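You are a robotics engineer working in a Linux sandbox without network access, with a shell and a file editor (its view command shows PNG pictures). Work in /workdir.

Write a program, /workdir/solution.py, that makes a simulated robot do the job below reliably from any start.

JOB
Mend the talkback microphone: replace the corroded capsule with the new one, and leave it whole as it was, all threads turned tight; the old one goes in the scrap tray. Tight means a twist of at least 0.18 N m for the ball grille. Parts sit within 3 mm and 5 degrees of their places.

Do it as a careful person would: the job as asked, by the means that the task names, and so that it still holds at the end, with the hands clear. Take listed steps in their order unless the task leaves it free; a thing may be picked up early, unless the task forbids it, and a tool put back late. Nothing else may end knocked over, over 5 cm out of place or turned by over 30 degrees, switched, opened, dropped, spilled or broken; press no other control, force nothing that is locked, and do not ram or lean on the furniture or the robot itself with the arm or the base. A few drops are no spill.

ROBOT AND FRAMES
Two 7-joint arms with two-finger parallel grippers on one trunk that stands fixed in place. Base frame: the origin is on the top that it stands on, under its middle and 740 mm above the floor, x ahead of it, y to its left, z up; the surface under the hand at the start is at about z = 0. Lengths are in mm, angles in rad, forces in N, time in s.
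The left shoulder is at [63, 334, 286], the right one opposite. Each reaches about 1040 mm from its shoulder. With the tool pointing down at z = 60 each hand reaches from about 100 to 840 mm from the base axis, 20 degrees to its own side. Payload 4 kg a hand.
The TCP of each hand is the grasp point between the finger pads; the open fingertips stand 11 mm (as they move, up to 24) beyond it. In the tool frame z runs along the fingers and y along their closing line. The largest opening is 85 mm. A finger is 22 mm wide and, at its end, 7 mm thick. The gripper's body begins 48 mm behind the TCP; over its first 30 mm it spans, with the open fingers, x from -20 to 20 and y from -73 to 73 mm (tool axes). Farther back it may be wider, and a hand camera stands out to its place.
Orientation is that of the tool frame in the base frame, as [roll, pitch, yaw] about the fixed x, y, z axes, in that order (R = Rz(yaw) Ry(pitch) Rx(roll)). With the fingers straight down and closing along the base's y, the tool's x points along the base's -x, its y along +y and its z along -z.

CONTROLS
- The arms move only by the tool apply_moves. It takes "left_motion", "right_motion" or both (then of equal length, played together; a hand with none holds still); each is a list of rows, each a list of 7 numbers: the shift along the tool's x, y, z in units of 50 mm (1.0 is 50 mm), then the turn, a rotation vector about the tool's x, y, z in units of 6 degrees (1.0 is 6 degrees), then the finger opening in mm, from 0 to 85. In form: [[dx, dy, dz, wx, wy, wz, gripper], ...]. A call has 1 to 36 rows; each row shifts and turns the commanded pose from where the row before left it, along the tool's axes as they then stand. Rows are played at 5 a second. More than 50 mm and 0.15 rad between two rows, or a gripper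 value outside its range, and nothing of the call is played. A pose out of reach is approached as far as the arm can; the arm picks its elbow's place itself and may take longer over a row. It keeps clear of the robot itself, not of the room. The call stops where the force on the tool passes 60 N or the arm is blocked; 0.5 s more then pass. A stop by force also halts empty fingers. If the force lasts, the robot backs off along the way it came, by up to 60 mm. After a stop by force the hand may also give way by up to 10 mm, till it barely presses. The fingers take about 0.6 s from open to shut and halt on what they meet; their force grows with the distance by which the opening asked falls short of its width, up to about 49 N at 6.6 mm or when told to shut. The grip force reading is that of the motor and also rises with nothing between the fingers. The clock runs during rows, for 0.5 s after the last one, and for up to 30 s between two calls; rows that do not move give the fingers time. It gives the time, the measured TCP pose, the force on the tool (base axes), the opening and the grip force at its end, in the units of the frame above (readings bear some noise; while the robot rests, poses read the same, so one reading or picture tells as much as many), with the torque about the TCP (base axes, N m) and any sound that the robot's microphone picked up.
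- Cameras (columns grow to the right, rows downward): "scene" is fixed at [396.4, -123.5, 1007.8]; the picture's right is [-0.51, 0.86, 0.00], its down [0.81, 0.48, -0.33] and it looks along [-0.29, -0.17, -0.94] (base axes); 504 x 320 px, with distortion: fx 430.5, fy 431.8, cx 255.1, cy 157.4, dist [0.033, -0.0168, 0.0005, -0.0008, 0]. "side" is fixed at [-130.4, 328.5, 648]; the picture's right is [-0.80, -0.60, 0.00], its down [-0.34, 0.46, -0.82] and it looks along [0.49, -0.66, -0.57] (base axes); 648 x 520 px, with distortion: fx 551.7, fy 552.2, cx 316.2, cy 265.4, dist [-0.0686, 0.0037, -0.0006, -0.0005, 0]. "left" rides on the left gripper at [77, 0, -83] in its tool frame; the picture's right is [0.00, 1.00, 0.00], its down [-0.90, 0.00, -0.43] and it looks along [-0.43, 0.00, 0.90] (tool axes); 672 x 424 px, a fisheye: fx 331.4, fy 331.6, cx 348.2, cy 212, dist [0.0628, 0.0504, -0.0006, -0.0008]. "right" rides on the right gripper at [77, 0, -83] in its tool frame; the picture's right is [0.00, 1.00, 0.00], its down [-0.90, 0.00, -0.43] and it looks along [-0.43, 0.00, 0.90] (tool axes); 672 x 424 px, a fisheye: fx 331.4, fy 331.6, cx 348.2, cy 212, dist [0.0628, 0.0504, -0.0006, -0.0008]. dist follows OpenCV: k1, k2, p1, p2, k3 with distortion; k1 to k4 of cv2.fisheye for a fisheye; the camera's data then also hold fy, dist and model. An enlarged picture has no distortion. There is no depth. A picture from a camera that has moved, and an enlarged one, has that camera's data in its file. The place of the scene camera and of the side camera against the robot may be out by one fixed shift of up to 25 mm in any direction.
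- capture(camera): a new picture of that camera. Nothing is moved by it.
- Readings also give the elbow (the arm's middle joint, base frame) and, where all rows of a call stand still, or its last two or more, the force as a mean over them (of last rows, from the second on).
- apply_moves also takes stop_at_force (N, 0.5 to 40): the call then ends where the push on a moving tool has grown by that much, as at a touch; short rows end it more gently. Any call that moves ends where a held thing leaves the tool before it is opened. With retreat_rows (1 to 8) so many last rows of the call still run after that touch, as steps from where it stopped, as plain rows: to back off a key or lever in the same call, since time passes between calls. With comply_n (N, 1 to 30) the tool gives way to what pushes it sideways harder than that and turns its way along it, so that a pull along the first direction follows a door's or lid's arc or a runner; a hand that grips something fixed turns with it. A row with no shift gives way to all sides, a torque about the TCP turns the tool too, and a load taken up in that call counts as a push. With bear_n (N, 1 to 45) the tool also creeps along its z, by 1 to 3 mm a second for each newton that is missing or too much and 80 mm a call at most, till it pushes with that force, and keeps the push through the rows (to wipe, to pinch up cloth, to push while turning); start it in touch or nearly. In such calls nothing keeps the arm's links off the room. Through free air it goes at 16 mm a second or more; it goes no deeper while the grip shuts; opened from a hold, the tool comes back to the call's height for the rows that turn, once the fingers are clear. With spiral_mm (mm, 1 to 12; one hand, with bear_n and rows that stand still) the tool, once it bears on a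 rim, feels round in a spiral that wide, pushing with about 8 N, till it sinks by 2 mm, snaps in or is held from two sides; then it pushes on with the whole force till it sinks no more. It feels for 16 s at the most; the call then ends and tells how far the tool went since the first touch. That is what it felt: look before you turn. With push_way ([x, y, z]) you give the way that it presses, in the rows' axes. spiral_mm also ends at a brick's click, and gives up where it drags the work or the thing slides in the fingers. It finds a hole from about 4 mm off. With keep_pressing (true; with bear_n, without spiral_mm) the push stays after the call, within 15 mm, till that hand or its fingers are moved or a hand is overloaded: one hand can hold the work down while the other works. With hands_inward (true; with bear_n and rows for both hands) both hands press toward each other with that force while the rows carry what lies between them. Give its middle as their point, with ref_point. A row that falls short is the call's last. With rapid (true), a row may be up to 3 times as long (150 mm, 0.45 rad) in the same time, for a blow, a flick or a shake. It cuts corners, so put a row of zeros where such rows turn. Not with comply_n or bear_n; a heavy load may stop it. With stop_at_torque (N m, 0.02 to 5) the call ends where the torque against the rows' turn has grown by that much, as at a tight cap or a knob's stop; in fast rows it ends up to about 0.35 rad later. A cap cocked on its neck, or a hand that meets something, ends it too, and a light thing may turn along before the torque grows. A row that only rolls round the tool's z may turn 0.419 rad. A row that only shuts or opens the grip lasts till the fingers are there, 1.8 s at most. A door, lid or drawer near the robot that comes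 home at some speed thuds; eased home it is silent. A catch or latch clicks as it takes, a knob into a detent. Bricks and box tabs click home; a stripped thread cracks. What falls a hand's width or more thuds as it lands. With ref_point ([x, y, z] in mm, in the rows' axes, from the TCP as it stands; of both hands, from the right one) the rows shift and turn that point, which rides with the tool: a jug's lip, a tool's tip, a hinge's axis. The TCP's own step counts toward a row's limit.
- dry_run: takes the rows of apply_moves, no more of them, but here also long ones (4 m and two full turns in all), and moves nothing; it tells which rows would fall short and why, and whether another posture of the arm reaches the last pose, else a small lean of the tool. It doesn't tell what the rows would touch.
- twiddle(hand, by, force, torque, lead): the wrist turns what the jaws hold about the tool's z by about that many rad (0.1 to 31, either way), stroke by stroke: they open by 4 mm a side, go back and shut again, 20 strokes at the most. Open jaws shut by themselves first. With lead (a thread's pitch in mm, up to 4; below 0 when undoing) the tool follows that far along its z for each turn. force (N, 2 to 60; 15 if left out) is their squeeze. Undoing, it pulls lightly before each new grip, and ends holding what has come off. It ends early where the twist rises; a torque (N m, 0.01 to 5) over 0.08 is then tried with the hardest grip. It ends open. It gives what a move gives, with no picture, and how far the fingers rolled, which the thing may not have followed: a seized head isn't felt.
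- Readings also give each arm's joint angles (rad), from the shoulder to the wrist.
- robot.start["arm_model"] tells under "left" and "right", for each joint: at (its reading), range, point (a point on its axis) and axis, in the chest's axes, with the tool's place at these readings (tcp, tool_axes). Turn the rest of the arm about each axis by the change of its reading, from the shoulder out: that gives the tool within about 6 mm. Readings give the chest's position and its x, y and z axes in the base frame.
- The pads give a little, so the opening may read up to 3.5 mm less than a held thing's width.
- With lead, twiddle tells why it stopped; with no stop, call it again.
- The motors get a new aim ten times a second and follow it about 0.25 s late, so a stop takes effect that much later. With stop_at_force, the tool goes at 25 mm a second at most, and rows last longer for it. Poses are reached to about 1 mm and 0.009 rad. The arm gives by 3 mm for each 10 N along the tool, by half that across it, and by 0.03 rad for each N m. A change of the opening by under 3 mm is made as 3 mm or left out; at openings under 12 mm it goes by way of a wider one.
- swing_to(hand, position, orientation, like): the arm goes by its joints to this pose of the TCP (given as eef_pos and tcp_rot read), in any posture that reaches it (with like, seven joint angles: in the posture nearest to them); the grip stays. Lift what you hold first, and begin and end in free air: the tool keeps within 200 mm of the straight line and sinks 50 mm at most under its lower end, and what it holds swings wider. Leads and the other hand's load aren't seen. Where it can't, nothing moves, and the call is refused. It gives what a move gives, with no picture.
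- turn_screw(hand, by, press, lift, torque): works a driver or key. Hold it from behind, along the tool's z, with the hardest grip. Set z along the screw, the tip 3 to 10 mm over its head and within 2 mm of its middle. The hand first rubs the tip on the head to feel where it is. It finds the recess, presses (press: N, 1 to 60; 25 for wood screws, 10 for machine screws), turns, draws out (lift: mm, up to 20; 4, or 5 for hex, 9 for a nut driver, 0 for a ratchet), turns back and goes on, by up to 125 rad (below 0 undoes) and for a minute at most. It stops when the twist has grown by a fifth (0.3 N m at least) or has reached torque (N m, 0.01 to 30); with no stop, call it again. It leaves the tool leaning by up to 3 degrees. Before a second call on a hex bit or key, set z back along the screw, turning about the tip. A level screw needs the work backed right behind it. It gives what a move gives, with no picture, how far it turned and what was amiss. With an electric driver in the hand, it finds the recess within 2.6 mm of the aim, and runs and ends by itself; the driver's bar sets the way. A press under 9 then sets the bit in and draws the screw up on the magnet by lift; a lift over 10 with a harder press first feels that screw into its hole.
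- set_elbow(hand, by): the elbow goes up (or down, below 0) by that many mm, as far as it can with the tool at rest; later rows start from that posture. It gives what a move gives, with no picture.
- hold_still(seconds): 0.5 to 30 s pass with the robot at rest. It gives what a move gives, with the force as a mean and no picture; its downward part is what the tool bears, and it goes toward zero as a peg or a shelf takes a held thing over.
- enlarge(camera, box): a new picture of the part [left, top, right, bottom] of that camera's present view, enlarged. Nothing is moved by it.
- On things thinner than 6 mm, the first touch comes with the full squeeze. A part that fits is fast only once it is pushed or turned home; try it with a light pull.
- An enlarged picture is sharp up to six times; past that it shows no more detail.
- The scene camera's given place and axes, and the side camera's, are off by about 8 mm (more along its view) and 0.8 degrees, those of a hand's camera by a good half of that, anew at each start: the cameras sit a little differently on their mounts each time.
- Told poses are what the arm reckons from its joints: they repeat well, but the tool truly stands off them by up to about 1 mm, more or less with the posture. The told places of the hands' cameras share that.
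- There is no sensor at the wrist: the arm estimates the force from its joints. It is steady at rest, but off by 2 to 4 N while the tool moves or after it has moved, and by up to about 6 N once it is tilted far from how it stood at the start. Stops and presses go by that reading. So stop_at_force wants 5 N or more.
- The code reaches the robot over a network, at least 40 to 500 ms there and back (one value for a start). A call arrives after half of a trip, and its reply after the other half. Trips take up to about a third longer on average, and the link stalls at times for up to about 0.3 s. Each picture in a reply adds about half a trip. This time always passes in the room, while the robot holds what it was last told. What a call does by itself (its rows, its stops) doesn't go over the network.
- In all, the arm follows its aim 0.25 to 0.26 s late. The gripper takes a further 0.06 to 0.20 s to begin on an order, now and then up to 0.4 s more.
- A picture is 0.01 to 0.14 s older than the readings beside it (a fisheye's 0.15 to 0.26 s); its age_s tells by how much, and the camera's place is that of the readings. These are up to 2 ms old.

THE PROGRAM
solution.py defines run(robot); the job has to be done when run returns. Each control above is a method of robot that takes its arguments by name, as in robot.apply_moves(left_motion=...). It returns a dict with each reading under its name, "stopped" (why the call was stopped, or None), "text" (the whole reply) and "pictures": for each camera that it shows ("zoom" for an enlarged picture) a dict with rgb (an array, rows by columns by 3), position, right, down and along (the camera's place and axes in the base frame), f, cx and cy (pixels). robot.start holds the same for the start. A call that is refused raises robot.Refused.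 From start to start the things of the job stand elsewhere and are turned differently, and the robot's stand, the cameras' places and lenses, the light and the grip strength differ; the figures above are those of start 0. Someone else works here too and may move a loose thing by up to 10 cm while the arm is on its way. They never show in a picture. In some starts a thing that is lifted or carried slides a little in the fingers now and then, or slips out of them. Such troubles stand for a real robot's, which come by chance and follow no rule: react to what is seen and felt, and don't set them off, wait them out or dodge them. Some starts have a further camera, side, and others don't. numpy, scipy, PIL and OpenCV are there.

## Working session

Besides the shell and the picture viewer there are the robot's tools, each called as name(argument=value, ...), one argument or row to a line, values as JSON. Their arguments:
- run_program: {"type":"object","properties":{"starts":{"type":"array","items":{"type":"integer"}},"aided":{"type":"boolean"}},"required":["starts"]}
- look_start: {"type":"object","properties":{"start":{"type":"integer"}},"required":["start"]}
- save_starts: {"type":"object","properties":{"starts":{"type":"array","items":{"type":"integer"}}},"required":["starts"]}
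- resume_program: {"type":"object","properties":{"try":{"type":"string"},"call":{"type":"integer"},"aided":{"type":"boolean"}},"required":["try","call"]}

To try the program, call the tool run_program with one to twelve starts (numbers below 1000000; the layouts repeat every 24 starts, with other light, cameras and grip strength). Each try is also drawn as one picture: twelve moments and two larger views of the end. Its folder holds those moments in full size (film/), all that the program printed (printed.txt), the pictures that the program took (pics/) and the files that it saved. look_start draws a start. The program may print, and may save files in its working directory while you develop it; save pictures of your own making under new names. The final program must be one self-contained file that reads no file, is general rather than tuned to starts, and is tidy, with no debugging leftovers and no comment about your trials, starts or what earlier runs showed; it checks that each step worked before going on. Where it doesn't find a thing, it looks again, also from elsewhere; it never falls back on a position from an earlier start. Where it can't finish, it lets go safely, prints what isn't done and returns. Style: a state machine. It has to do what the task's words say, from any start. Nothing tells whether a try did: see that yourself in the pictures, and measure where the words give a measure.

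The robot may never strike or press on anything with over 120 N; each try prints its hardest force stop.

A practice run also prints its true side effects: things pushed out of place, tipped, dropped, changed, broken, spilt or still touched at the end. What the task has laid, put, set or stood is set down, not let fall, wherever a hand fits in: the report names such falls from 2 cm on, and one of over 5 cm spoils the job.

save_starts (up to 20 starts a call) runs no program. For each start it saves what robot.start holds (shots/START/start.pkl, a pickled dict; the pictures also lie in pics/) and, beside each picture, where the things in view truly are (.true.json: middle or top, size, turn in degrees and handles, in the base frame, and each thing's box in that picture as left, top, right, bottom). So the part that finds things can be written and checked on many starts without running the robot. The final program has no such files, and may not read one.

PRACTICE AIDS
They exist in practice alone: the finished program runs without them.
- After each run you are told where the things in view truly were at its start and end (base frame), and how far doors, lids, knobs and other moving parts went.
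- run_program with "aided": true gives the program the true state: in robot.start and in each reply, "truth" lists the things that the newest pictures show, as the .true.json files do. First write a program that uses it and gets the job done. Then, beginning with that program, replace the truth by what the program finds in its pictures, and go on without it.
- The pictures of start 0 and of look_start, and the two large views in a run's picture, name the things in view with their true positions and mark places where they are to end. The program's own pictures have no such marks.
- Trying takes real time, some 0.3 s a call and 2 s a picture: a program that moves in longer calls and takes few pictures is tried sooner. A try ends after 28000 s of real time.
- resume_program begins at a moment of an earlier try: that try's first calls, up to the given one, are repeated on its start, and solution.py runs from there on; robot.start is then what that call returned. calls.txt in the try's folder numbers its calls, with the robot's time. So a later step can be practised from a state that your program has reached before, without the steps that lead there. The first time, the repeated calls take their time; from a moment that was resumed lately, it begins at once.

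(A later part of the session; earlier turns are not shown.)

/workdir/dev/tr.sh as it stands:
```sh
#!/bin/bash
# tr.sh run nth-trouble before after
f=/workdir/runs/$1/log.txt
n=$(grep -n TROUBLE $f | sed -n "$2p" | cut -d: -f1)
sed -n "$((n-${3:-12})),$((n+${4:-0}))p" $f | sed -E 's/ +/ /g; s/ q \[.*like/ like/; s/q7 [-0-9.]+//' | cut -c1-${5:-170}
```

run_program(
  starts=[48,50,52,57,59,62,69,70,73,75],
  aided=true,
)

```text
start 48: the program ran to its end; ended at 752 s after 498 calls; force stops 0; side effects: none; picture: runs/021_start48/film.png
truly, at the start (base frame, mm): new capsule middle [192.0, -8.0, 12.0], turned -13.0 degrees; ball grille middle [255.0, -250.0, 156.0], turned -90.0 degrees; scrap top [254.0, -442.0, 4.0], turned -102.0 degrees; fret press lever middle [700.0, -160.0, 470.0], turned to -0.0 degrees (shut 0.0, open 100.0); microphone leaflet middle [425.0, -352.0, 143.0], turned -87.0 degrees; middle fret middle [565.0, -200.0, 146.0], slid to 0.0 (shut 0.0, open 2.0); guitar neck middle [565.0, -200.0, 133.0], turned 90.0 degrees; fret press ram middle [730.0, -200.0, 271.0], slid to 0.0 (shut 0.0, open 25.0); maple block middle [660.0, -540.0, 135.0], turned 90.0 degrees; blue patch plug middle [380.0, -636.0, 7.0], turned 2.0 degrees; purple patch plug middle [420.0, -636.0, 7.0], turned 2.0 degrees; blue patch plug middle [340.0, -636.0, 7.0], turned 2.0 degrees; purple patch plug middle [460.0, -636.0, 7.0], turned 2.0 degrees; scrap tray middle [254.0, -442.0, 13.0], turned -102.0 degrees; yellow patch plug middle [300.0, -636.0, 7.0], turned 2.0 degrees; yellow patch plug middle [260.0, -636.0, 7.0], turned 2.0 degrees
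truly, at the end (base frame, mm): new capsule middle [255.0, -249.0, 146.0], turned 51.0 degrees; ball grille middle [255.0, -249.0, 156.0], turned -12.0 degrees; corroded capsule middle [265.0, -424.0, 15.0], turned -16.0 degrees; scrap top [254.0, -443.0, 4.0], turned -102.0 degrees; yellow patch plug middle [260.0, -636.0, 7.0], turned 2.0 degrees
truly, parts that move: fret press lever turns from 0 (shut) to 100 (open) degrees: -0 at the start, -0 to -0 on the way, -0 at the end; middle fret slides from 0 (shut) to 2 (open) mm: 0 at the start, 0 to 0 on the way, 0 at the end; fret press ram slides from 0 (shut) to 25 (open) mm: 0 at the start, 0 to 0 on the way, 0 at the end
The microphone is mended.
survey calibrate unscrew put_aside pull scrap fetch_old fetch_new put_aside fetch_new insert press fetch_grille cover tighten finish

start 50: the program ran to its end; ended at 750 s after 440 calls; force stops 0; side effects: none; picture: runs/021_start50/film.png
truly, at the start (base frame, mm): new capsule middle [303.0, 526.0, 12.0], turned 134.0 degrees; ball grille middle [255.0, 250.0, 156.0], turned -90.0 degrees; scrap top [221.0, 59.0, 4.0], turned -89.0 degrees; middle fret middle [565.0, 300.0, 146.0], slid to 0.0 (shut 0.0, open 2.0); fret press lever middle [700.0, 340.0, 470.0], turned to -0.0 degrees (shut 0.0, open 100.0); guitar neck middle [565.0, 300.0, 133.0], turned 90.0 degrees; microphone leaflet middle [415.0, 308.0, 143.0], turned -91.0 degrees; maple block middle [660.0, -40.0, 135.0], turned 90.0 degrees; fret press ram middle [731.0, 300.0, 271.0], slid to 0.0 (shut 0.0, open 25.0); blue patch plug middle [380.0, -136.0, 7.0], turned 2.0 degrees; blue patch plug middle [340.0, -136.0, 7.0], turned 2.0 degrees; purple patch plug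 middle [420.0, -136.0, 7.0], turned 2.0 degrees; scrap tray middle [221.0, 59.0, 13.0], turned -89.0 degrees; yellow patch plug middle [300.0, -136.0, 7.0], turned 2.0 degrees; purple patch plug middle [460.0, -136.0, 7.0], turned 2.0 degrees; yellow patch plug middle [260.0, -136.0, 7.0], turned 2.0 degrees
truly, at the end (base frame, mm): new capsule middle [249.0, 250.0, 146.0], turned 74.0 degrees; ball grille middle [249.0, 250.0, 156.0], turned -22.0 degrees; corroded capsule middle [220.0, 60.0, 21.0], turned -77.0 degrees; scrap top [221.0, 59.0, 4.0], turned -89.0 degrees; red patch plug middle [260.0, 635.0, 7.0], turned -178.0 degrees
truly, parts that move: middle fret slides from 0 (shut) to 2 (open) mm: 0 at the start, 0 to 0 on the way, 0 at the end; fret press lever turns from 0 (shut) to 100 (open) degrees: -0 at the start, -0 to -0 on the way, -0 at the end; fret press ram slides from 0 (shut) to 25 (open) mm: 0 at the start, 0 to 0 on the way, 0 at the end
The microphone is mended.
survey calibrate unscrew put_aside pull scrap fetch_old fetch_new insert press fetch_grille cover tighten finish

start 52: the program ran to its end; ended at 886 s after 498 calls; force stops 0; side effects: none; picture: runs/021_start52/film.png
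truly, at the start (base frame, mm): new capsule middle [335.0, 366.0, 12.0], turned 137.0 degrees; ball grille middle [255.0, 250.0, 156.0], turned -90.0 degrees; scrap top [234.0, 56.0, 4.0], turned -76.0 degrees; microphone leaflet middle [428.0, 215.0, 143.0], turned -92.0 degrees; middle fret middle [565.0, 300.0, 146.0], slid to 0.0 (shut 0.0, open 2.0); fret press lever middle [700.0, 340.0, 470.0], turned to -0.0 degrees (shut 0.0, open 100.0); maple block middle [660.0, -40.0, 135.0], turned 90.0 degrees; guitar neck middle [565.0, 300.0, 133.0], turned 90.0 degrees; fret press ram middle [731.0, 300.0, 271.0], slid to 0.0 (shut 0.0, open 25.0); green patch plug middle [380.0, 635.0, 7.0], turned -178.0 degrees; green patch plug middle [340.0, 635.0, 7.0], turned -178.0 degrees; polishing cloth middle [698.0, 697.0, 121.0], its own corners [[783.0, 813.0, 121.0], [588.0, 785.0, 121.0], [616.0, 588.0, 121.0], [811.0, 616.0, 121.0]], 100% lying open; capsule board middle [255.0, 460.0, 7.0], turned -90.0 degrees; red patch plug middle [300.0, 635.0, 7.0], turned -178.0 degrees; purple patch plug middle [460.0, -135.0, 7.0], turned 2.0 degrees; scrap tray middle [234.0, 56.0, 13.0], turned -76.0 degrees
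truly, at the end (base frame, mm): new capsule middle [256.0, 251.0, 146.0], turned 45.0 degrees; ball grille middle [256.0, 251.0, 156.0], turned 11.0 degrees; corroded capsule middle [233.0, 57.0, 21.0], turned -67.0 degrees; scrap top [234.0, 56.0, 4.0], turned -76.0 degrees; red patch plug middle [260.0, 635.0, 7.0], turned -178.0 degrees
truly, parts that move: middle fret slides from 0 (shut) to 2 (open) mm: 0 at the start, 0 to 0 on the way, 0 at the end; fret press lever turns from 0 (shut) to 100 (open) degrees: -0 at the start, -0 to -0 on the way, -0 at the end; fret press ram slides from 0 (shut) to 25 (open) mm: 0 at the start, 0 to 0 on the way, 0 at the end
The microphone is mended.
survey calibrate unscrew put_aside pull scrap fetch_old fetch_new put_aside fetch_new insert press fetch_grille cover tighten finish

start 57: the program ran to its end; ended at 850 s after 575 calls; force stops 0; side effects: none; picture: runs/021_start57/film.png
truly, at the start (base frame, mm): new capsule middle [179.0, 463.0, 12.0], turned -165.0 degrees; ball grille middle [255.0, 250.0, 156.0], turned -90.0 degrees; scrap top [230.0, 54.0, 4.0], turned -85.0 degrees; scrap tray middle [230.0, 54.0, 13.0], turned -85.0 degrees; maple block middle [660.0, -40.0, 135.0], turned 90.0 degrees; blue patch plug middle [380.0, -136.0, 7.0], turned 2.0 degrees; blue patch plug middle [340.0, -136.0, 7.0], turned 2.0 degrees; purple patch plug middle [420.0, -136.0, 7.0], turned 2.0 degrees; yellow patch plug middle [300.0, -136.0, 7.0], turned 2.0 degrees; middle fret middle [565.0, 300.0, 146.0], slid to 0.0 (shut 0.0, open 2.0); purple patch plug middle [460.0, -136.0, 7.0], turned 2.0 degrees; talkback microphone middle [255.0, 250.0, 68.0], turned -90.0 degrees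; guitar neck middle [565.0, 300.0, 133.0], turned 90.0 degrees; yellow patch plug middle [260.0, -136.0, 7.0], turned 2.0 degrees; red patch plug middle [260.0, 635.0, 7.0], turned -178.0 degrees; microphone leaflet middle [426.0, 367.0, 143.0], turned -88.0 degrees
truly, at the end (base frame, mm): new capsule middle [256.0, 254.0, 146.0], turned 74.0 degrees; ball grille middle [256.0, 254.0, 156.0], turned -93.0 degrees; corroded capsule middle [228.0, 56.0, 21.0], turned -91.0 degrees; scrap top [230.0, 54.0, 4.0], turned -85.0 degrees; red patch plug middle [260.0, 635.0, 7.0], turned -178.0 degrees
truly, parts that move: middle fret slides from 0 (shut) to 2 (open) mm: 0 at the start, 0 to 0 on the way, 0 at the end; fret press lever turns from 0 (shut) to 100 (open) degrees: -0 at the start, -0 to -0 on the way, -0 at the end; fret press ram slides from 0 (shut) to 25 (open) mm: 0 at the start, 0 to 0 on the way, 0 at the end
COVER: the part does not go into its seat
The microphone is mended.
survey calibrate unscrew put_aside pull scrap fetch_old fetch_new insert press fetch_grille cover! recover cover tighten finish

start 59: the program ran to its end; ended at 813 s after 453 calls; force stops 0; side effects: none; picture: runs/021_start59/film.png
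truly, at the start (base frame, mm): new capsule middle [319.0, 366.0, 12.0], turned -114.0 degrees; ball grille middle [255.0, 250.0, 156.0], turned -90.0 degrees; scrap top [249.0, 44.0, 4.0], turned -71.0 degrees; microphone leaflet middle [431.0, 236.0, 143.0], turned -91.0 degrees; scrap tray middle [249.0, 44.0, 13.0], turned -71.0 degrees; guitar neck middle [565.0, 300.0, 133.0], turned 90.0 degrees; maple block middle [660.0, -40.0, 135.0], turned 90.0 degrees; fret press lever middle [700.0, 340.0, 470.0], turned to -0.0 degrees (shut 0.0, open 100.0); talkback microphone middle [255.0, 250.0, 68.0], turned -90.0 degrees; blue patch plug middle [380.0, -136.0, 7.0], turned 2.0 degrees; blue patch plug middle [340.0, -136.0, 7.0], turned 2.0 degrees; purple patch plug middle [420.0, -136.0, 7.0], turned 2.0 degrees; yellow patch plug middle [300.0, -136.0, 7.0], turned 2.0 degrees; purple patch plug middle [460.0, -136.0, 7.0], turned 2.0 degrees; yellow patch plug middle [260.0, -136.0, 7.0], turned 2.0 degrees; capsule board middle [249.0, 460.0, 7.0], turned -90.0 degrees
truly, at the end (base frame, mm): new capsule middle [255.0, 250.0, 146.0], turned 76.0 degrees; ball grille middle [255.0, 250.0, 156.0], turned 89.0 degrees; corroded capsule middle [248.0, 45.0, 21.0], turned -68.0 degrees; scrap top [249.0, 44.0, 4.0], turned -71.0 degrees; red patch plug middle [260.0, 635.0, 7.0], turned -178.0 degrees
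truly, parts that move: fret press lever turns from 0 (shut) to 100 (open) degrees: -0 at the start, -0 to -0 on the way, -0 at the end; fret press ram slides from 0 (shut) to 25 (open) mm: 0 at the start, 0 to 0 on the way, 0 at the end
The microphone is mended.
survey calibrate unscrew put_aside pull scrap fetch_old fetch_new insert press fetch_grille cover tighten finish

start 62: the program ran to its end; ended at 700 s after 471 calls; force stops 0; side effects: none; picture: runs/021_start62/film.png
truly, at the start (base frame, mm): new capsule middle [225.0, 545.0, 12.0], turned -124.0 degrees; ball grille middle [255.0, 250.0, 156.0], turned -90.0 degrees; scrap top [251.0, 56.0, 4.0], turned -111.0 degrees; microphone leaflet middle [413.0, 219.0, 143.0], turned -91.0 degrees; scrap tray middle [251.0, 56.0, 13.0], turned -111.0 degrees; red patch plug middle [260.0, 635.0, 7.0], turned -178.0 degrees; maple block middle [660.0, -40.0, 135.0], turned 90.0 degrees; red patch plug middle [300.0, 635.0, 7.0], turned -178.0 degrees; blue patch plug middle [380.0, -136.0, 7.0], turned 2.0 degrees; blue patch plug middle [340.0, -136.0, 7.0], turned 2.0 degrees; purple patch plug middle [420.0, -136.0, 7.0], turned 2.0 degrees; red patch lead middle [281.0, 759.0, 3.0]; yellow patch plug middle [300.0, -136.0, 7.0], turned 2.0 degrees; purple patch plug middle [460.0, -136.0, 7.0], turned 2.0 degrees; green patch plug middle [340.0, 635.0, 7.0], turned -178.0 degrees; talkback microphone middle [255.0, 250.0, 68.0], turned -90.0 degrees
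truly, at the end (base frame, mm): new capsule middle [254.0, 250.0, 146.0], turned 76.0 degrees; ball grille middle [254.0, 250.0, 156.0], turned 86.0 degrees; corroded capsule middle [250.0, 56.0, 21.0], turned -128.0 degrees; scrap top [251.0, 56.0, 4.0], turned -111.0 degrees; red patch plug middle [260.0, 635.0, 7.0], turned -178.0 degrees
truly, parts that move: fret press lever turns from 0 (shut) to 100 (open) degrees: -0 at the start, -0 to -0 on the way, -0 at the end; fret press ram slides from 0 (shut) to 25 (open) mm: 0 at the start, 0 to 0 on the way, 0 at the end
The microphone is mended.
survey calibrate unscrew put_aside pull scrap fetch_old fetch_new insert press fetch_grille cover tighten finish

start 69: the program ran to its end; ended at 903 s after 592 calls; force stops 0; side effects: none; picture: runs/021_start69/film.png
truly, at the start (base frame, mm): new capsule middle [191.0, 460.0, 12.0], turned -167.0 degrees; ball grille middle [255.0, 250.0, 156.0], turned -90.0 degrees; scrap top [237.0, 59.0, 4.0], turned -93.0 degrees; microphone leaflet middle [419.0, 252.0, 143.0], turned -90.0 degrees; scrap tray middle [237.0, 59.0, 13.0], turned -93.0 degrees; maple block middle [660.0, -40.0, 135.0], turned 90.0 degrees; middle fret middle [565.0, 300.0, 146.0], slid to 0.0 (shut 0.0, open 2.0); blue patch plug middle [380.0, -135.0, 7.0], turned 2.0 degrees; blue patch plug middle [340.0, -135.0, 7.0], turned 2.0 degrees; purple patch plug middle [420.0, -135.0, 7.0], turned 2.0 degrees; talkback microphone middle [255.0, 250.0, 68.0], turned -90.0 degrees; guitar neck middle [565.0, 300.0, 133.0], turned 90.0 degrees; yellow patch plug middle [300.0, -135.0, 7.0], turned 2.0 degrees; purple patch plug middle [460.0, -135.0, 7.0], turned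 2.0 degrees; yellow patch plug middle [260.0, -135.0, 7.0], turned 2.0 degrees; blue patch lead middle [360.0, -259.0, 3.0]
truly, at the end (base frame, mm): new capsule middle [255.0, 251.0, 146.0], turned 71.0 degrees; ball grille middle [255.0, 251.0, 156.0], turned 54.0 degrees; corroded capsule middle [236.0, 61.0, 21.0], turned -97.0 degrees; scrap top [237.0, 59.0, 4.0], turned -93.0 degrees; red patch plug middle [260.0, 635.0, 7.0], turned -178.0 degrees
truly, parts that move: middle fret slides from 0 (shut) to 2 (open) mm: 0 at the start, 0 to 0 on the way, 0 at the end; fret press ram slides from 0 (shut) to 25 (open) mm: 0 at the start, 0 to 0 on the way, 0 at the end; fret press lever turns from 0 (shut) to 100 (open) degrees: -0 at the start, -0 to -0 on the way, -0 at the end
FETCH_NEW: the new capsule is no longer in its place
COVER: the part met something above its seat
COVER: the part met something above its seat
The microphone is mended.
survey calibrate unscrew put_aside pull scrap fetch_old fetch_new! recover fetch_new insert press fetch_grille cover! recover cover! recover put_aside fetch_grille cover tighten finish

start 70: the program ran to its end; ended at 782 s after 512 calls; force stops 0; side effects: none; picture: runs/021_start70/film.png
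truly, at the start (base frame, mm): new capsule middle [307.0, 395.0, 12.0], turned 27.0 degrees; ball grille middle [255.0, 250.0, 156.0], turned -90.0 degrees; scrap top [193.0, 55.0, 4.0], turned -59.0 degrees; microphone leaflet middle [428.0, 260.0, 143.0], turned -89.0 degrees; maple block middle [660.0, -40.0, 135.0], turned 90.0 degrees; capsule board middle [257.0, 452.0, 7.0], turned -71.0 degrees; blue patch plug middle [380.0, -136.0, 7.0], turned 2.0 degrees; blue patch plug middle [340.0, -136.0, 7.0], turned 2.0 degrees; scrap tray middle [193.0, 55.0, 13.0], turned -59.0 degrees; middle fret middle [565.0, 300.0, 146.0], slid to 0.0 (shut 0.0, open 2.0); purple patch plug middle [420.0, -136.0, 7.0], turned 2.0 degrees; green patch plug middle [380.0, 635.0, 7.0], turned -178.0 degrees; green patch plug middle [340.0, 635.0, 7.0], turned -178.0 degrees; yellow patch plug middle [300.0, -136.0, 7.0], turned 2.0 degrees; red patch plug middle [300.0, 635.0, 7.0], turned -178.0 degrees; guitar neck middle [565.0, 300.0, 133.0], turned 90.0 degrees
truly, at the end (base frame, mm): new capsule middle [256.0, 250.0, 146.0], turned -75.0 degrees; ball grille middle [256.0, 250.0, 156.0], turned 43.0 degrees; corroded capsule middle [194.0, 56.0, 21.0], turned -53.0 degrees; scrap top [193.0, 55.0, 4.0], turned -59.0 degrees; red patch plug middle [260.0, 635.0, 7.0], turned -178.0 degrees
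truly, parts that move: middle fret slides from 0 (shut) to 2 (open) mm: 0 at the start, 0 to 0 on the way, 0 at the end; fret press ram slides from 0 (shut) to 25 (open) mm: 0 at the start, 0 to 0 on the way, 0 at the end
UNSCREW: the right hand has lost its load
FETCH_NEW: the new capsule is no longer in its place
The microphone is mended.
survey calibrate unscrew! recover unscrew put_aside pull scrap fetch_old fetch_new! recover fetch_new insert press fetch_grille cover tighten finish

start 73: the program ran to its end; ended at 1037 s after 702 calls; force stops 0; side effects: none; picture: runs/021_start73/film.png
truly, at the start (base frame, mm): new capsule middle [318.0, 430.0, 12.0], turned 73.0 degrees; ball grille middle [255.0, 250.0, 156.0], turned -90.0 degrees; scrap top [195.0, 54.0, 4.0], turned -123.0 degrees; maple block middle [660.0, -40.0, 135.0], turned 90.0 degrees; microphone leaflet middle [432.0, 262.0, 143.0], turned -91.0 degrees; middle fret middle [565.0, 300.0, 146.0], slid to 0.0 (shut 0.0, open 2.0); guitar neck middle [565.0, 300.0, 133.0], turned 90.0 degrees; purple patch plug middle [460.0, -136.0, 7.0], turned 2.0 degrees; fret press ram middle [731.0, 300.0, 271.0], slid to 0.0 (shut 0.0, open 25.0); purple patch plug middle [420.0, -136.0, 7.0], turned 2.0 degrees; blue patch plug middle [380.0, -136.0, 7.0], turned 2.0 degrees; fret press lever middle [700.0, 340.0, 470.0], turned to -0.0 degrees (shut 0.0, open 100.0); blue patch plug middle [340.0, -136.0, 7.0], turned 2.0 degrees; capsule board middle [214.0, 443.0, 7.0], turned -99.0 degrees; cork sanding block middle [810.0, -40.0, 135.0], turned 95.0 degrees; yellow patch plug middle [300.0, -136.0, 7.0], turned 2.0 degrees
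truly, at the end (base frame, mm): new capsule middle [252.0, 251.0, 146.0], turned 89.0 degrees; ball grille middle [252.0, 251.0, 156.0], turned 40.0 degrees; corroded capsule middle [196.0, 54.0, 21.0], turned -81.0 degrees; scrap top [195.0, 54.0, 4.0], turned -123.0 degrees; red patch plug middle [260.0, 635.0, 7.0], turned -178.0 degrees
truly, parts that move: middle fret slides from 0 (shut) to 2 (open) mm: 0 at the start, 0 to 0 on the way, 0 at the end; fret press ram slides from 0 (shut) to 25 (open) mm: 0 at the start, 0 to 0 on the way, 0 at the end; fret press lever turns from 0 (shut) to 100 (open) degrees: -0 at the start, -0 to -0 on the way, -0 at the end
PULL: the base gives way
INSERT: the part met something above its seat
FETCH_GRILLE: the ball grille is no longer in its place
FETCH_GRILLE: the right hand has lost its load
The microphone is mended.
survey calibrate unscrew put_aside pull! recover pull scrap fetch_old fetch_new insert! recover insert press fetch_grille! recover fetch_grille! recover fetch_grille cover tighten finish

start 75: the program ran to its end; ended at 714 s after 507 calls; force stops 0; side effects: none; picture: runs/021_start75/film.png
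truly, at the start (base frame, mm): new capsule middle [197.0, 270.0, 12.0], turned 2.0 degrees; ball grille middle [255.0, 150.0, 156.0], turned -90.0 degrees; scrap top [210.0, -46.0, 4.0], turned -85.0 degrees; middle fret middle [565.0, 200.0, 146.0], slid to 0.0 (shut 0.0, open 2.0); guitar neck middle [565.0, 200.0, 133.0], turned 90.0 degrees; microphone leaflet middle [430.0, 204.0, 143.0], turned -89.0 degrees; fret press ram middle [731.0, 200.0, 271.0], slid to 0.0 (shut 0.0, open 25.0); fret press lever middle [700.0, 240.0, 470.0], turned to -0.0 degrees (shut 0.0, open 100.0); maple block middle [660.0, -140.0, 135.0], turned 90.0 degrees; green patch plug middle [380.0, 535.0, 7.0], turned -178.0 degrees; green patch plug middle [340.0, 535.0, 7.0], turned -178.0 degrees; talkback microphone middle [255.0, 150.0, 68.0], turned -90.0 degrees; red patch plug middle [300.0, 535.0, 7.0], turned -178.0 degrees; red patch plug middle [260.0, 535.0, 7.0], turned -178.0 degrees; green patch lead middle [361.0, 659.0, 3.0]; red patch lead middle [281.0, 659.0, 3.0]
truly, at the end (base frame, mm): new capsule middle [256.0, 151.0, 146.0], turned -70.0 degrees; ball grille middle [256.0, 151.0, 156.0], turned -24.0 degrees; corroded capsule middle [209.0, -46.0, 21.0], turned -102.0 degrees; scrap top [210.0, -46.0, 4.0], turned -85.0 degrees
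truly, parts that move: middle fret slides from 0 (shut) to 2 (open) mm: 0 at the start, 0 to 0 on the way, 0 at the end; fret press ram slides from 0 (shut) to 25 (open) mm: 0 at the start, 0 to 0 on the way, 0 at the end; fret press lever turns from 0 (shut) to 100 (open) degrees: -0 at the start, -0 to -0 on the way, -0 at the end
The microphone is mended.
survey calibrate unscrew put_aside pull scrap fetch_old fetch_new insert press fetch_grille cover tighten finish
```

```bash
cd /workdir && cat > dev/mic.py <<'E'
import re,glob,sys
for f in sorted(glob.glob('/workdir/runs/'+sys.argv[1]+'/log.txt')):
    state='';out={}
    for l in open(f):
        m=re.match(r'\s*([\d.]+) #(\d+) STATE (\w+)',l)
        if m: state=m[3][:5]+'#'+m[2]
        m=re.match(r'\s*([\d.]+) #(\d+)\s+truth talkback microphone (\[.*?\]) (\S+) (\S+)',l)
        if m: c=eval(m[3]); out[state]=f"{c[0]:.0f},{c[1]:.0f},{float(m[4])+90:.0f}"+(f" z{c[2]:.0f}" if c[2]!=68 else '')+(f" tilt{m[5]}" if m[5]!='0' else '')
    print(f.split('/')[-2][4:],' '.join(f'{k}:{v}' for k,v in out.items()))
E
python dev/mic.py '021*'; python dev/carry.py '021*' | grep '<'; dev/tr.sh 021_start73 1 36 0 120 | grep -v truth | cut -d' ' -f3- | awk 'NR<16 || NR%4==0'; dev/tr.sh 021_start73 2 12 0 140;  dev/tr.sh 021_start69 2 14 0 140
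```

```text
start48 SURVE#0:255,-250,0 PULL#149:255,-249,0
start50 SURVE#0:255,250,0 UNSCR#74:248,249,19 PRESS#273:249,249,19 COVER#315:248,249,19 TIGHT#349:249,250,16
start52 SURVE#0:255,250,0 UNSCR#74:256,251,1 TIGHT#397:256,251,-14
start57 :255,250,0 UNSCR#74:256,253,6 TIGHT#480:256,254,6
start59 :255,250,0 TIGHT#357:255,250,-13
start62 :255,250,0 PULL#150:254,250,0
start69 :255,250,0 UNSCR#74:256,250,1 TIGHT#472:255,251,-61
start70 SURVE#0:255,250,0 UNSCR#146:255,250,19 TIGHT#422:256,250,19
start73 SURVE#0:255,250,0 UNSCR#74:253,252,5 PULL#149:253,251,5 COVER#551:252,251,6
start75 :255,150,0 TIGHT#409:256,151,-6
021_start70 ball 2s/71mm <LOST@2s/71mm z236>; ball 18s/371mm; corr 20s/432mm; new  24s/349mm; ball 21s/349mm
021_start73 ball 15s/378mm; corr 19s/433mm; new  63s/488mm; ball 2s/68mm <LOST@2s/68mm z98>; ball 40s/499mm
#165 r rows3 [ 0. 0. -1.] 0.00 g0 -> [253.7 251. 164.3] F [ 0.08 -0.12 -16.1 ] Tz 0.02 w 22.7  
#166 r rows3 [ 0. 0. -1.] 0.00 g0 -> [253.8 250.6 165.7] F [ -0.6 -0.59 -17.58] Tz -0.02 w 22.7  
#167 r rows12 [-0.02 -0.02 10. ] 0.00 g0 -> [253.7 250.8 163.4] F [-2.33 -3.43 -6.54] Tz -0.1 w 22.7  
#167 go hold_base_down 202 [('l', 4.3), ('l', 4.3), ('l', 4.4)]
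#168 l rows2 [0. 0. 0.] 0.00 g70 -> [130.3 680.2 429.8] F [ 0.35 0.01 -0.65] Tz 0.12 w 70.4  
#169 l swing -> [246. 606.7 177. ] F [-0.9 0. -1.2] Tz 0.25 w 70.4 like 0.02 
#170 l swing -> [276.8 378.4 65.8] F [ 0.9 0.7 -0.2] Tz 0.08 w 70.4 like 0.02 
#171 l swing -> [277. 334.8 62.6] F [0.4 1.5 0.2] Tz -0.01 w 70.4 like 0.02 
#172 l rows16 [-0.31 0.62 79.73] -0.00 g70 -> [256.9 263.2 35.9] F [1.5 1.7 3.5] Tz -0.18 w 70.4  
#173 l rows14 [-15.04 -0.02 5.47] 0.00 g70 -> [256.7 263. 35.9] F [1.4 0. 1.3] Tz -0.11 w 70.4  stopped in row 4 
#174 l rows3 [ 0.94 0. -0.34] 0.00 g70 -> [256.4 262.9 36.8] F [ 1.18 -0.36 -0.29] Tz -0.13 w 70.4  
#175 l rows3 [-0.94 -0. 0.34] 0.00 g70 -> [256.8 263. 35.9] F [ 1.16 -0.57 -0.1 ] Tz -0.07 w 70.4  
#176 l rows3 [-0.94 -0. 0.34] 0.00 g70 -> [256.8 263. 35.8] F [ 1.44 -0.42 2.42] Tz -0.08 w 70.4  
#177 l rows3 [-0.94 -0. 0.34] 0.00 g70 -> [256.8 263. 35.8] F [1.8 0.01 5.16] Tz -0.07 w 70.4  
#178 l rows3 [-0.94 -0. 0.34] 0.00 g70 -> [256.7 263. 35.7] F [2.07 0.3 7.67] Tz -0.05 w 70.4  
#179 l rows3 [-0.94 -0. 0.34] 0.00 g70 -> [256.7 263. 35.7] F [ 2.37 0.65 10.19] Tz -0.03 w 70.7  
#183 l rows3 [-0.94 -0. 0.33] 0.00 g70 -> [256.6 262.9 35.5] F [ 3.49 1.86 18.14] Tz -0.04 w 71.0  
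#187 l rows3 [-0.95 0. 0.32] 0.00 g70 -> [255.7 262.7 35.7] F [2.43 0.74 6.68] Tz -0.04 w 70.4  
#191 l rows3 [-0.95 0. 0.31] 0.00 g70 -> [255.6 262.7 35.1] F [ 4.78 0.15 16.28] Tz 0.01 w 71.0  
#194 TROUBLE the base gives way
 476.2 #300 truth new capsule [253.0, 251.0, 189.0] 89.0 1
 477.3 #302 fit insert face_outline [51] [13.22 0.21 7.88 -0. -3.13] score 0.53 cpu 0.3
 478.8 #304 fit insert socket_outline [52] [251.31 249.96 136. ] score 1.00 cpu 0.0
 481.0 #305 l rows7 [-33.53 1.43 7.26] 0.00 g0 -> [253.7 258.1 164.1] F [ 0.7 0.1 -0.5] Tz -0.06 w 22.1  
 481.0 #305 truth new capsule [250.0, 245.0, 156.0] 89.0 1
 481.7 #306 l rows1 [-4.38 -0.04 0.74] 0.00 g0 -> [252.6 256.8 160.1] F [0.8 0.5 1.3] Tz -0.06 w 22.1  
 481.7 #306 truth new capsule [249.0, 244.0, 153.0] 89.0 1
 482.5 #307 l rows1 [-0.37 -0.76 -0.78] 0.00 g0 -> [252.9 257.4 160.3] F [-0.2 1.4 2.3] Tz -0.15 w 22.1  
 482.5 #307 truth new capsule [250.0, 245.0, 153.0] 88.0 1
 483.3 #308 l rows1 [-0.57 -0.63 -0.12] 0.00 g0 -> [254.5 257.5 160.3] F [-0.8 1.6 2.1] Tz -0.11 w 22.1  
 483.3 #308 truth new capsule [251.0, 245.0, 153.0] 88.0 1
 484.4 #309 l rows14 [-16. -0.04 -0.13] 0.00 g0 -> [254.5 257.6 160.3] F [ 0.7 1. -0.3] Tz -0.08 w 22.1  stopped in row 3 (left hand): the f
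 484.4 #309 TROUBLE the part met something above its seat
 588.9 #363 l rows1 [ 0.35 0.89 -0.02] 0.01 g0 -> [259.7 251.2 230.1] F [0.8 1.1 0. ] Tz 0.09 w 52.5  
 588.9 #363 truth ball grille [258.0, 252.0, 224.0] 87.0 0
 589.7 #364 l rows1 [ 0.59 -0.92 0.57] -0.01 g0 -> [258.5 249.9 229.9] F [2. 2.3 0.8] Tz 0.23 w 52.5  
 589.7 #364 truth ball grille [257.0, 250.0, 224.0] 88.0 0
 590.9 #366 fit see_base base_outline [73] [255.85 250.31] score 0.48 cpu 0.0
 592.2 #368 fit cover grille_outline [74] [253.77 250.22 229.73 0. -1.57] score 0.41 cpu 0.0
 595.4 #369 l rows12 [-30.27 -0.28 48.49] 0.00 g0 -> [259.9 249.7 173. ] F [1.3 0.6 1.2] Tz 0.16 w 52.5  
 595.4 #369 truth ball grille [258.0, 250.0, 167.0] 88.0 0
 596.2 #370 l rows1 [-2.64 0.08 3.48] 0.00 g0 -> [261. 250.1 169.7] F [0.2 2.5 6.2] Tz 0.32 w 52.5  
 596.2 #370 truth ball grille [259.0, 251.0, 164.0] 88.0 0
 597.0 #371 l rows1 [-0.04 -0.31 1.17] 0.00 g0 -> [261. 250.1 169.7] F [1.6 3.8 8.5] Tz 0.29 w 52.5  
 597.8 #372 l rows1 [-0.04 -0.31 1.17] 0.00 g0 -> [261. 250.1 169.7] F [ 1.3 4.2 11.6] Tz 0.29 w 52.5  
 599.1 #373 l rows13 [-7.51 -0.02 12.99] 0.00 g0 -> [260.3 249.5 169.9] F [1.8 1.8 3.9] Tz 0.26 w 52.5  stopped in row 3 (left hand): the fo
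 599.1 #373 truth ball grille [259.0, 250.0, 164.0] 88.0 0
 599.1 #373 TROUBLE the part met something above its seat
```

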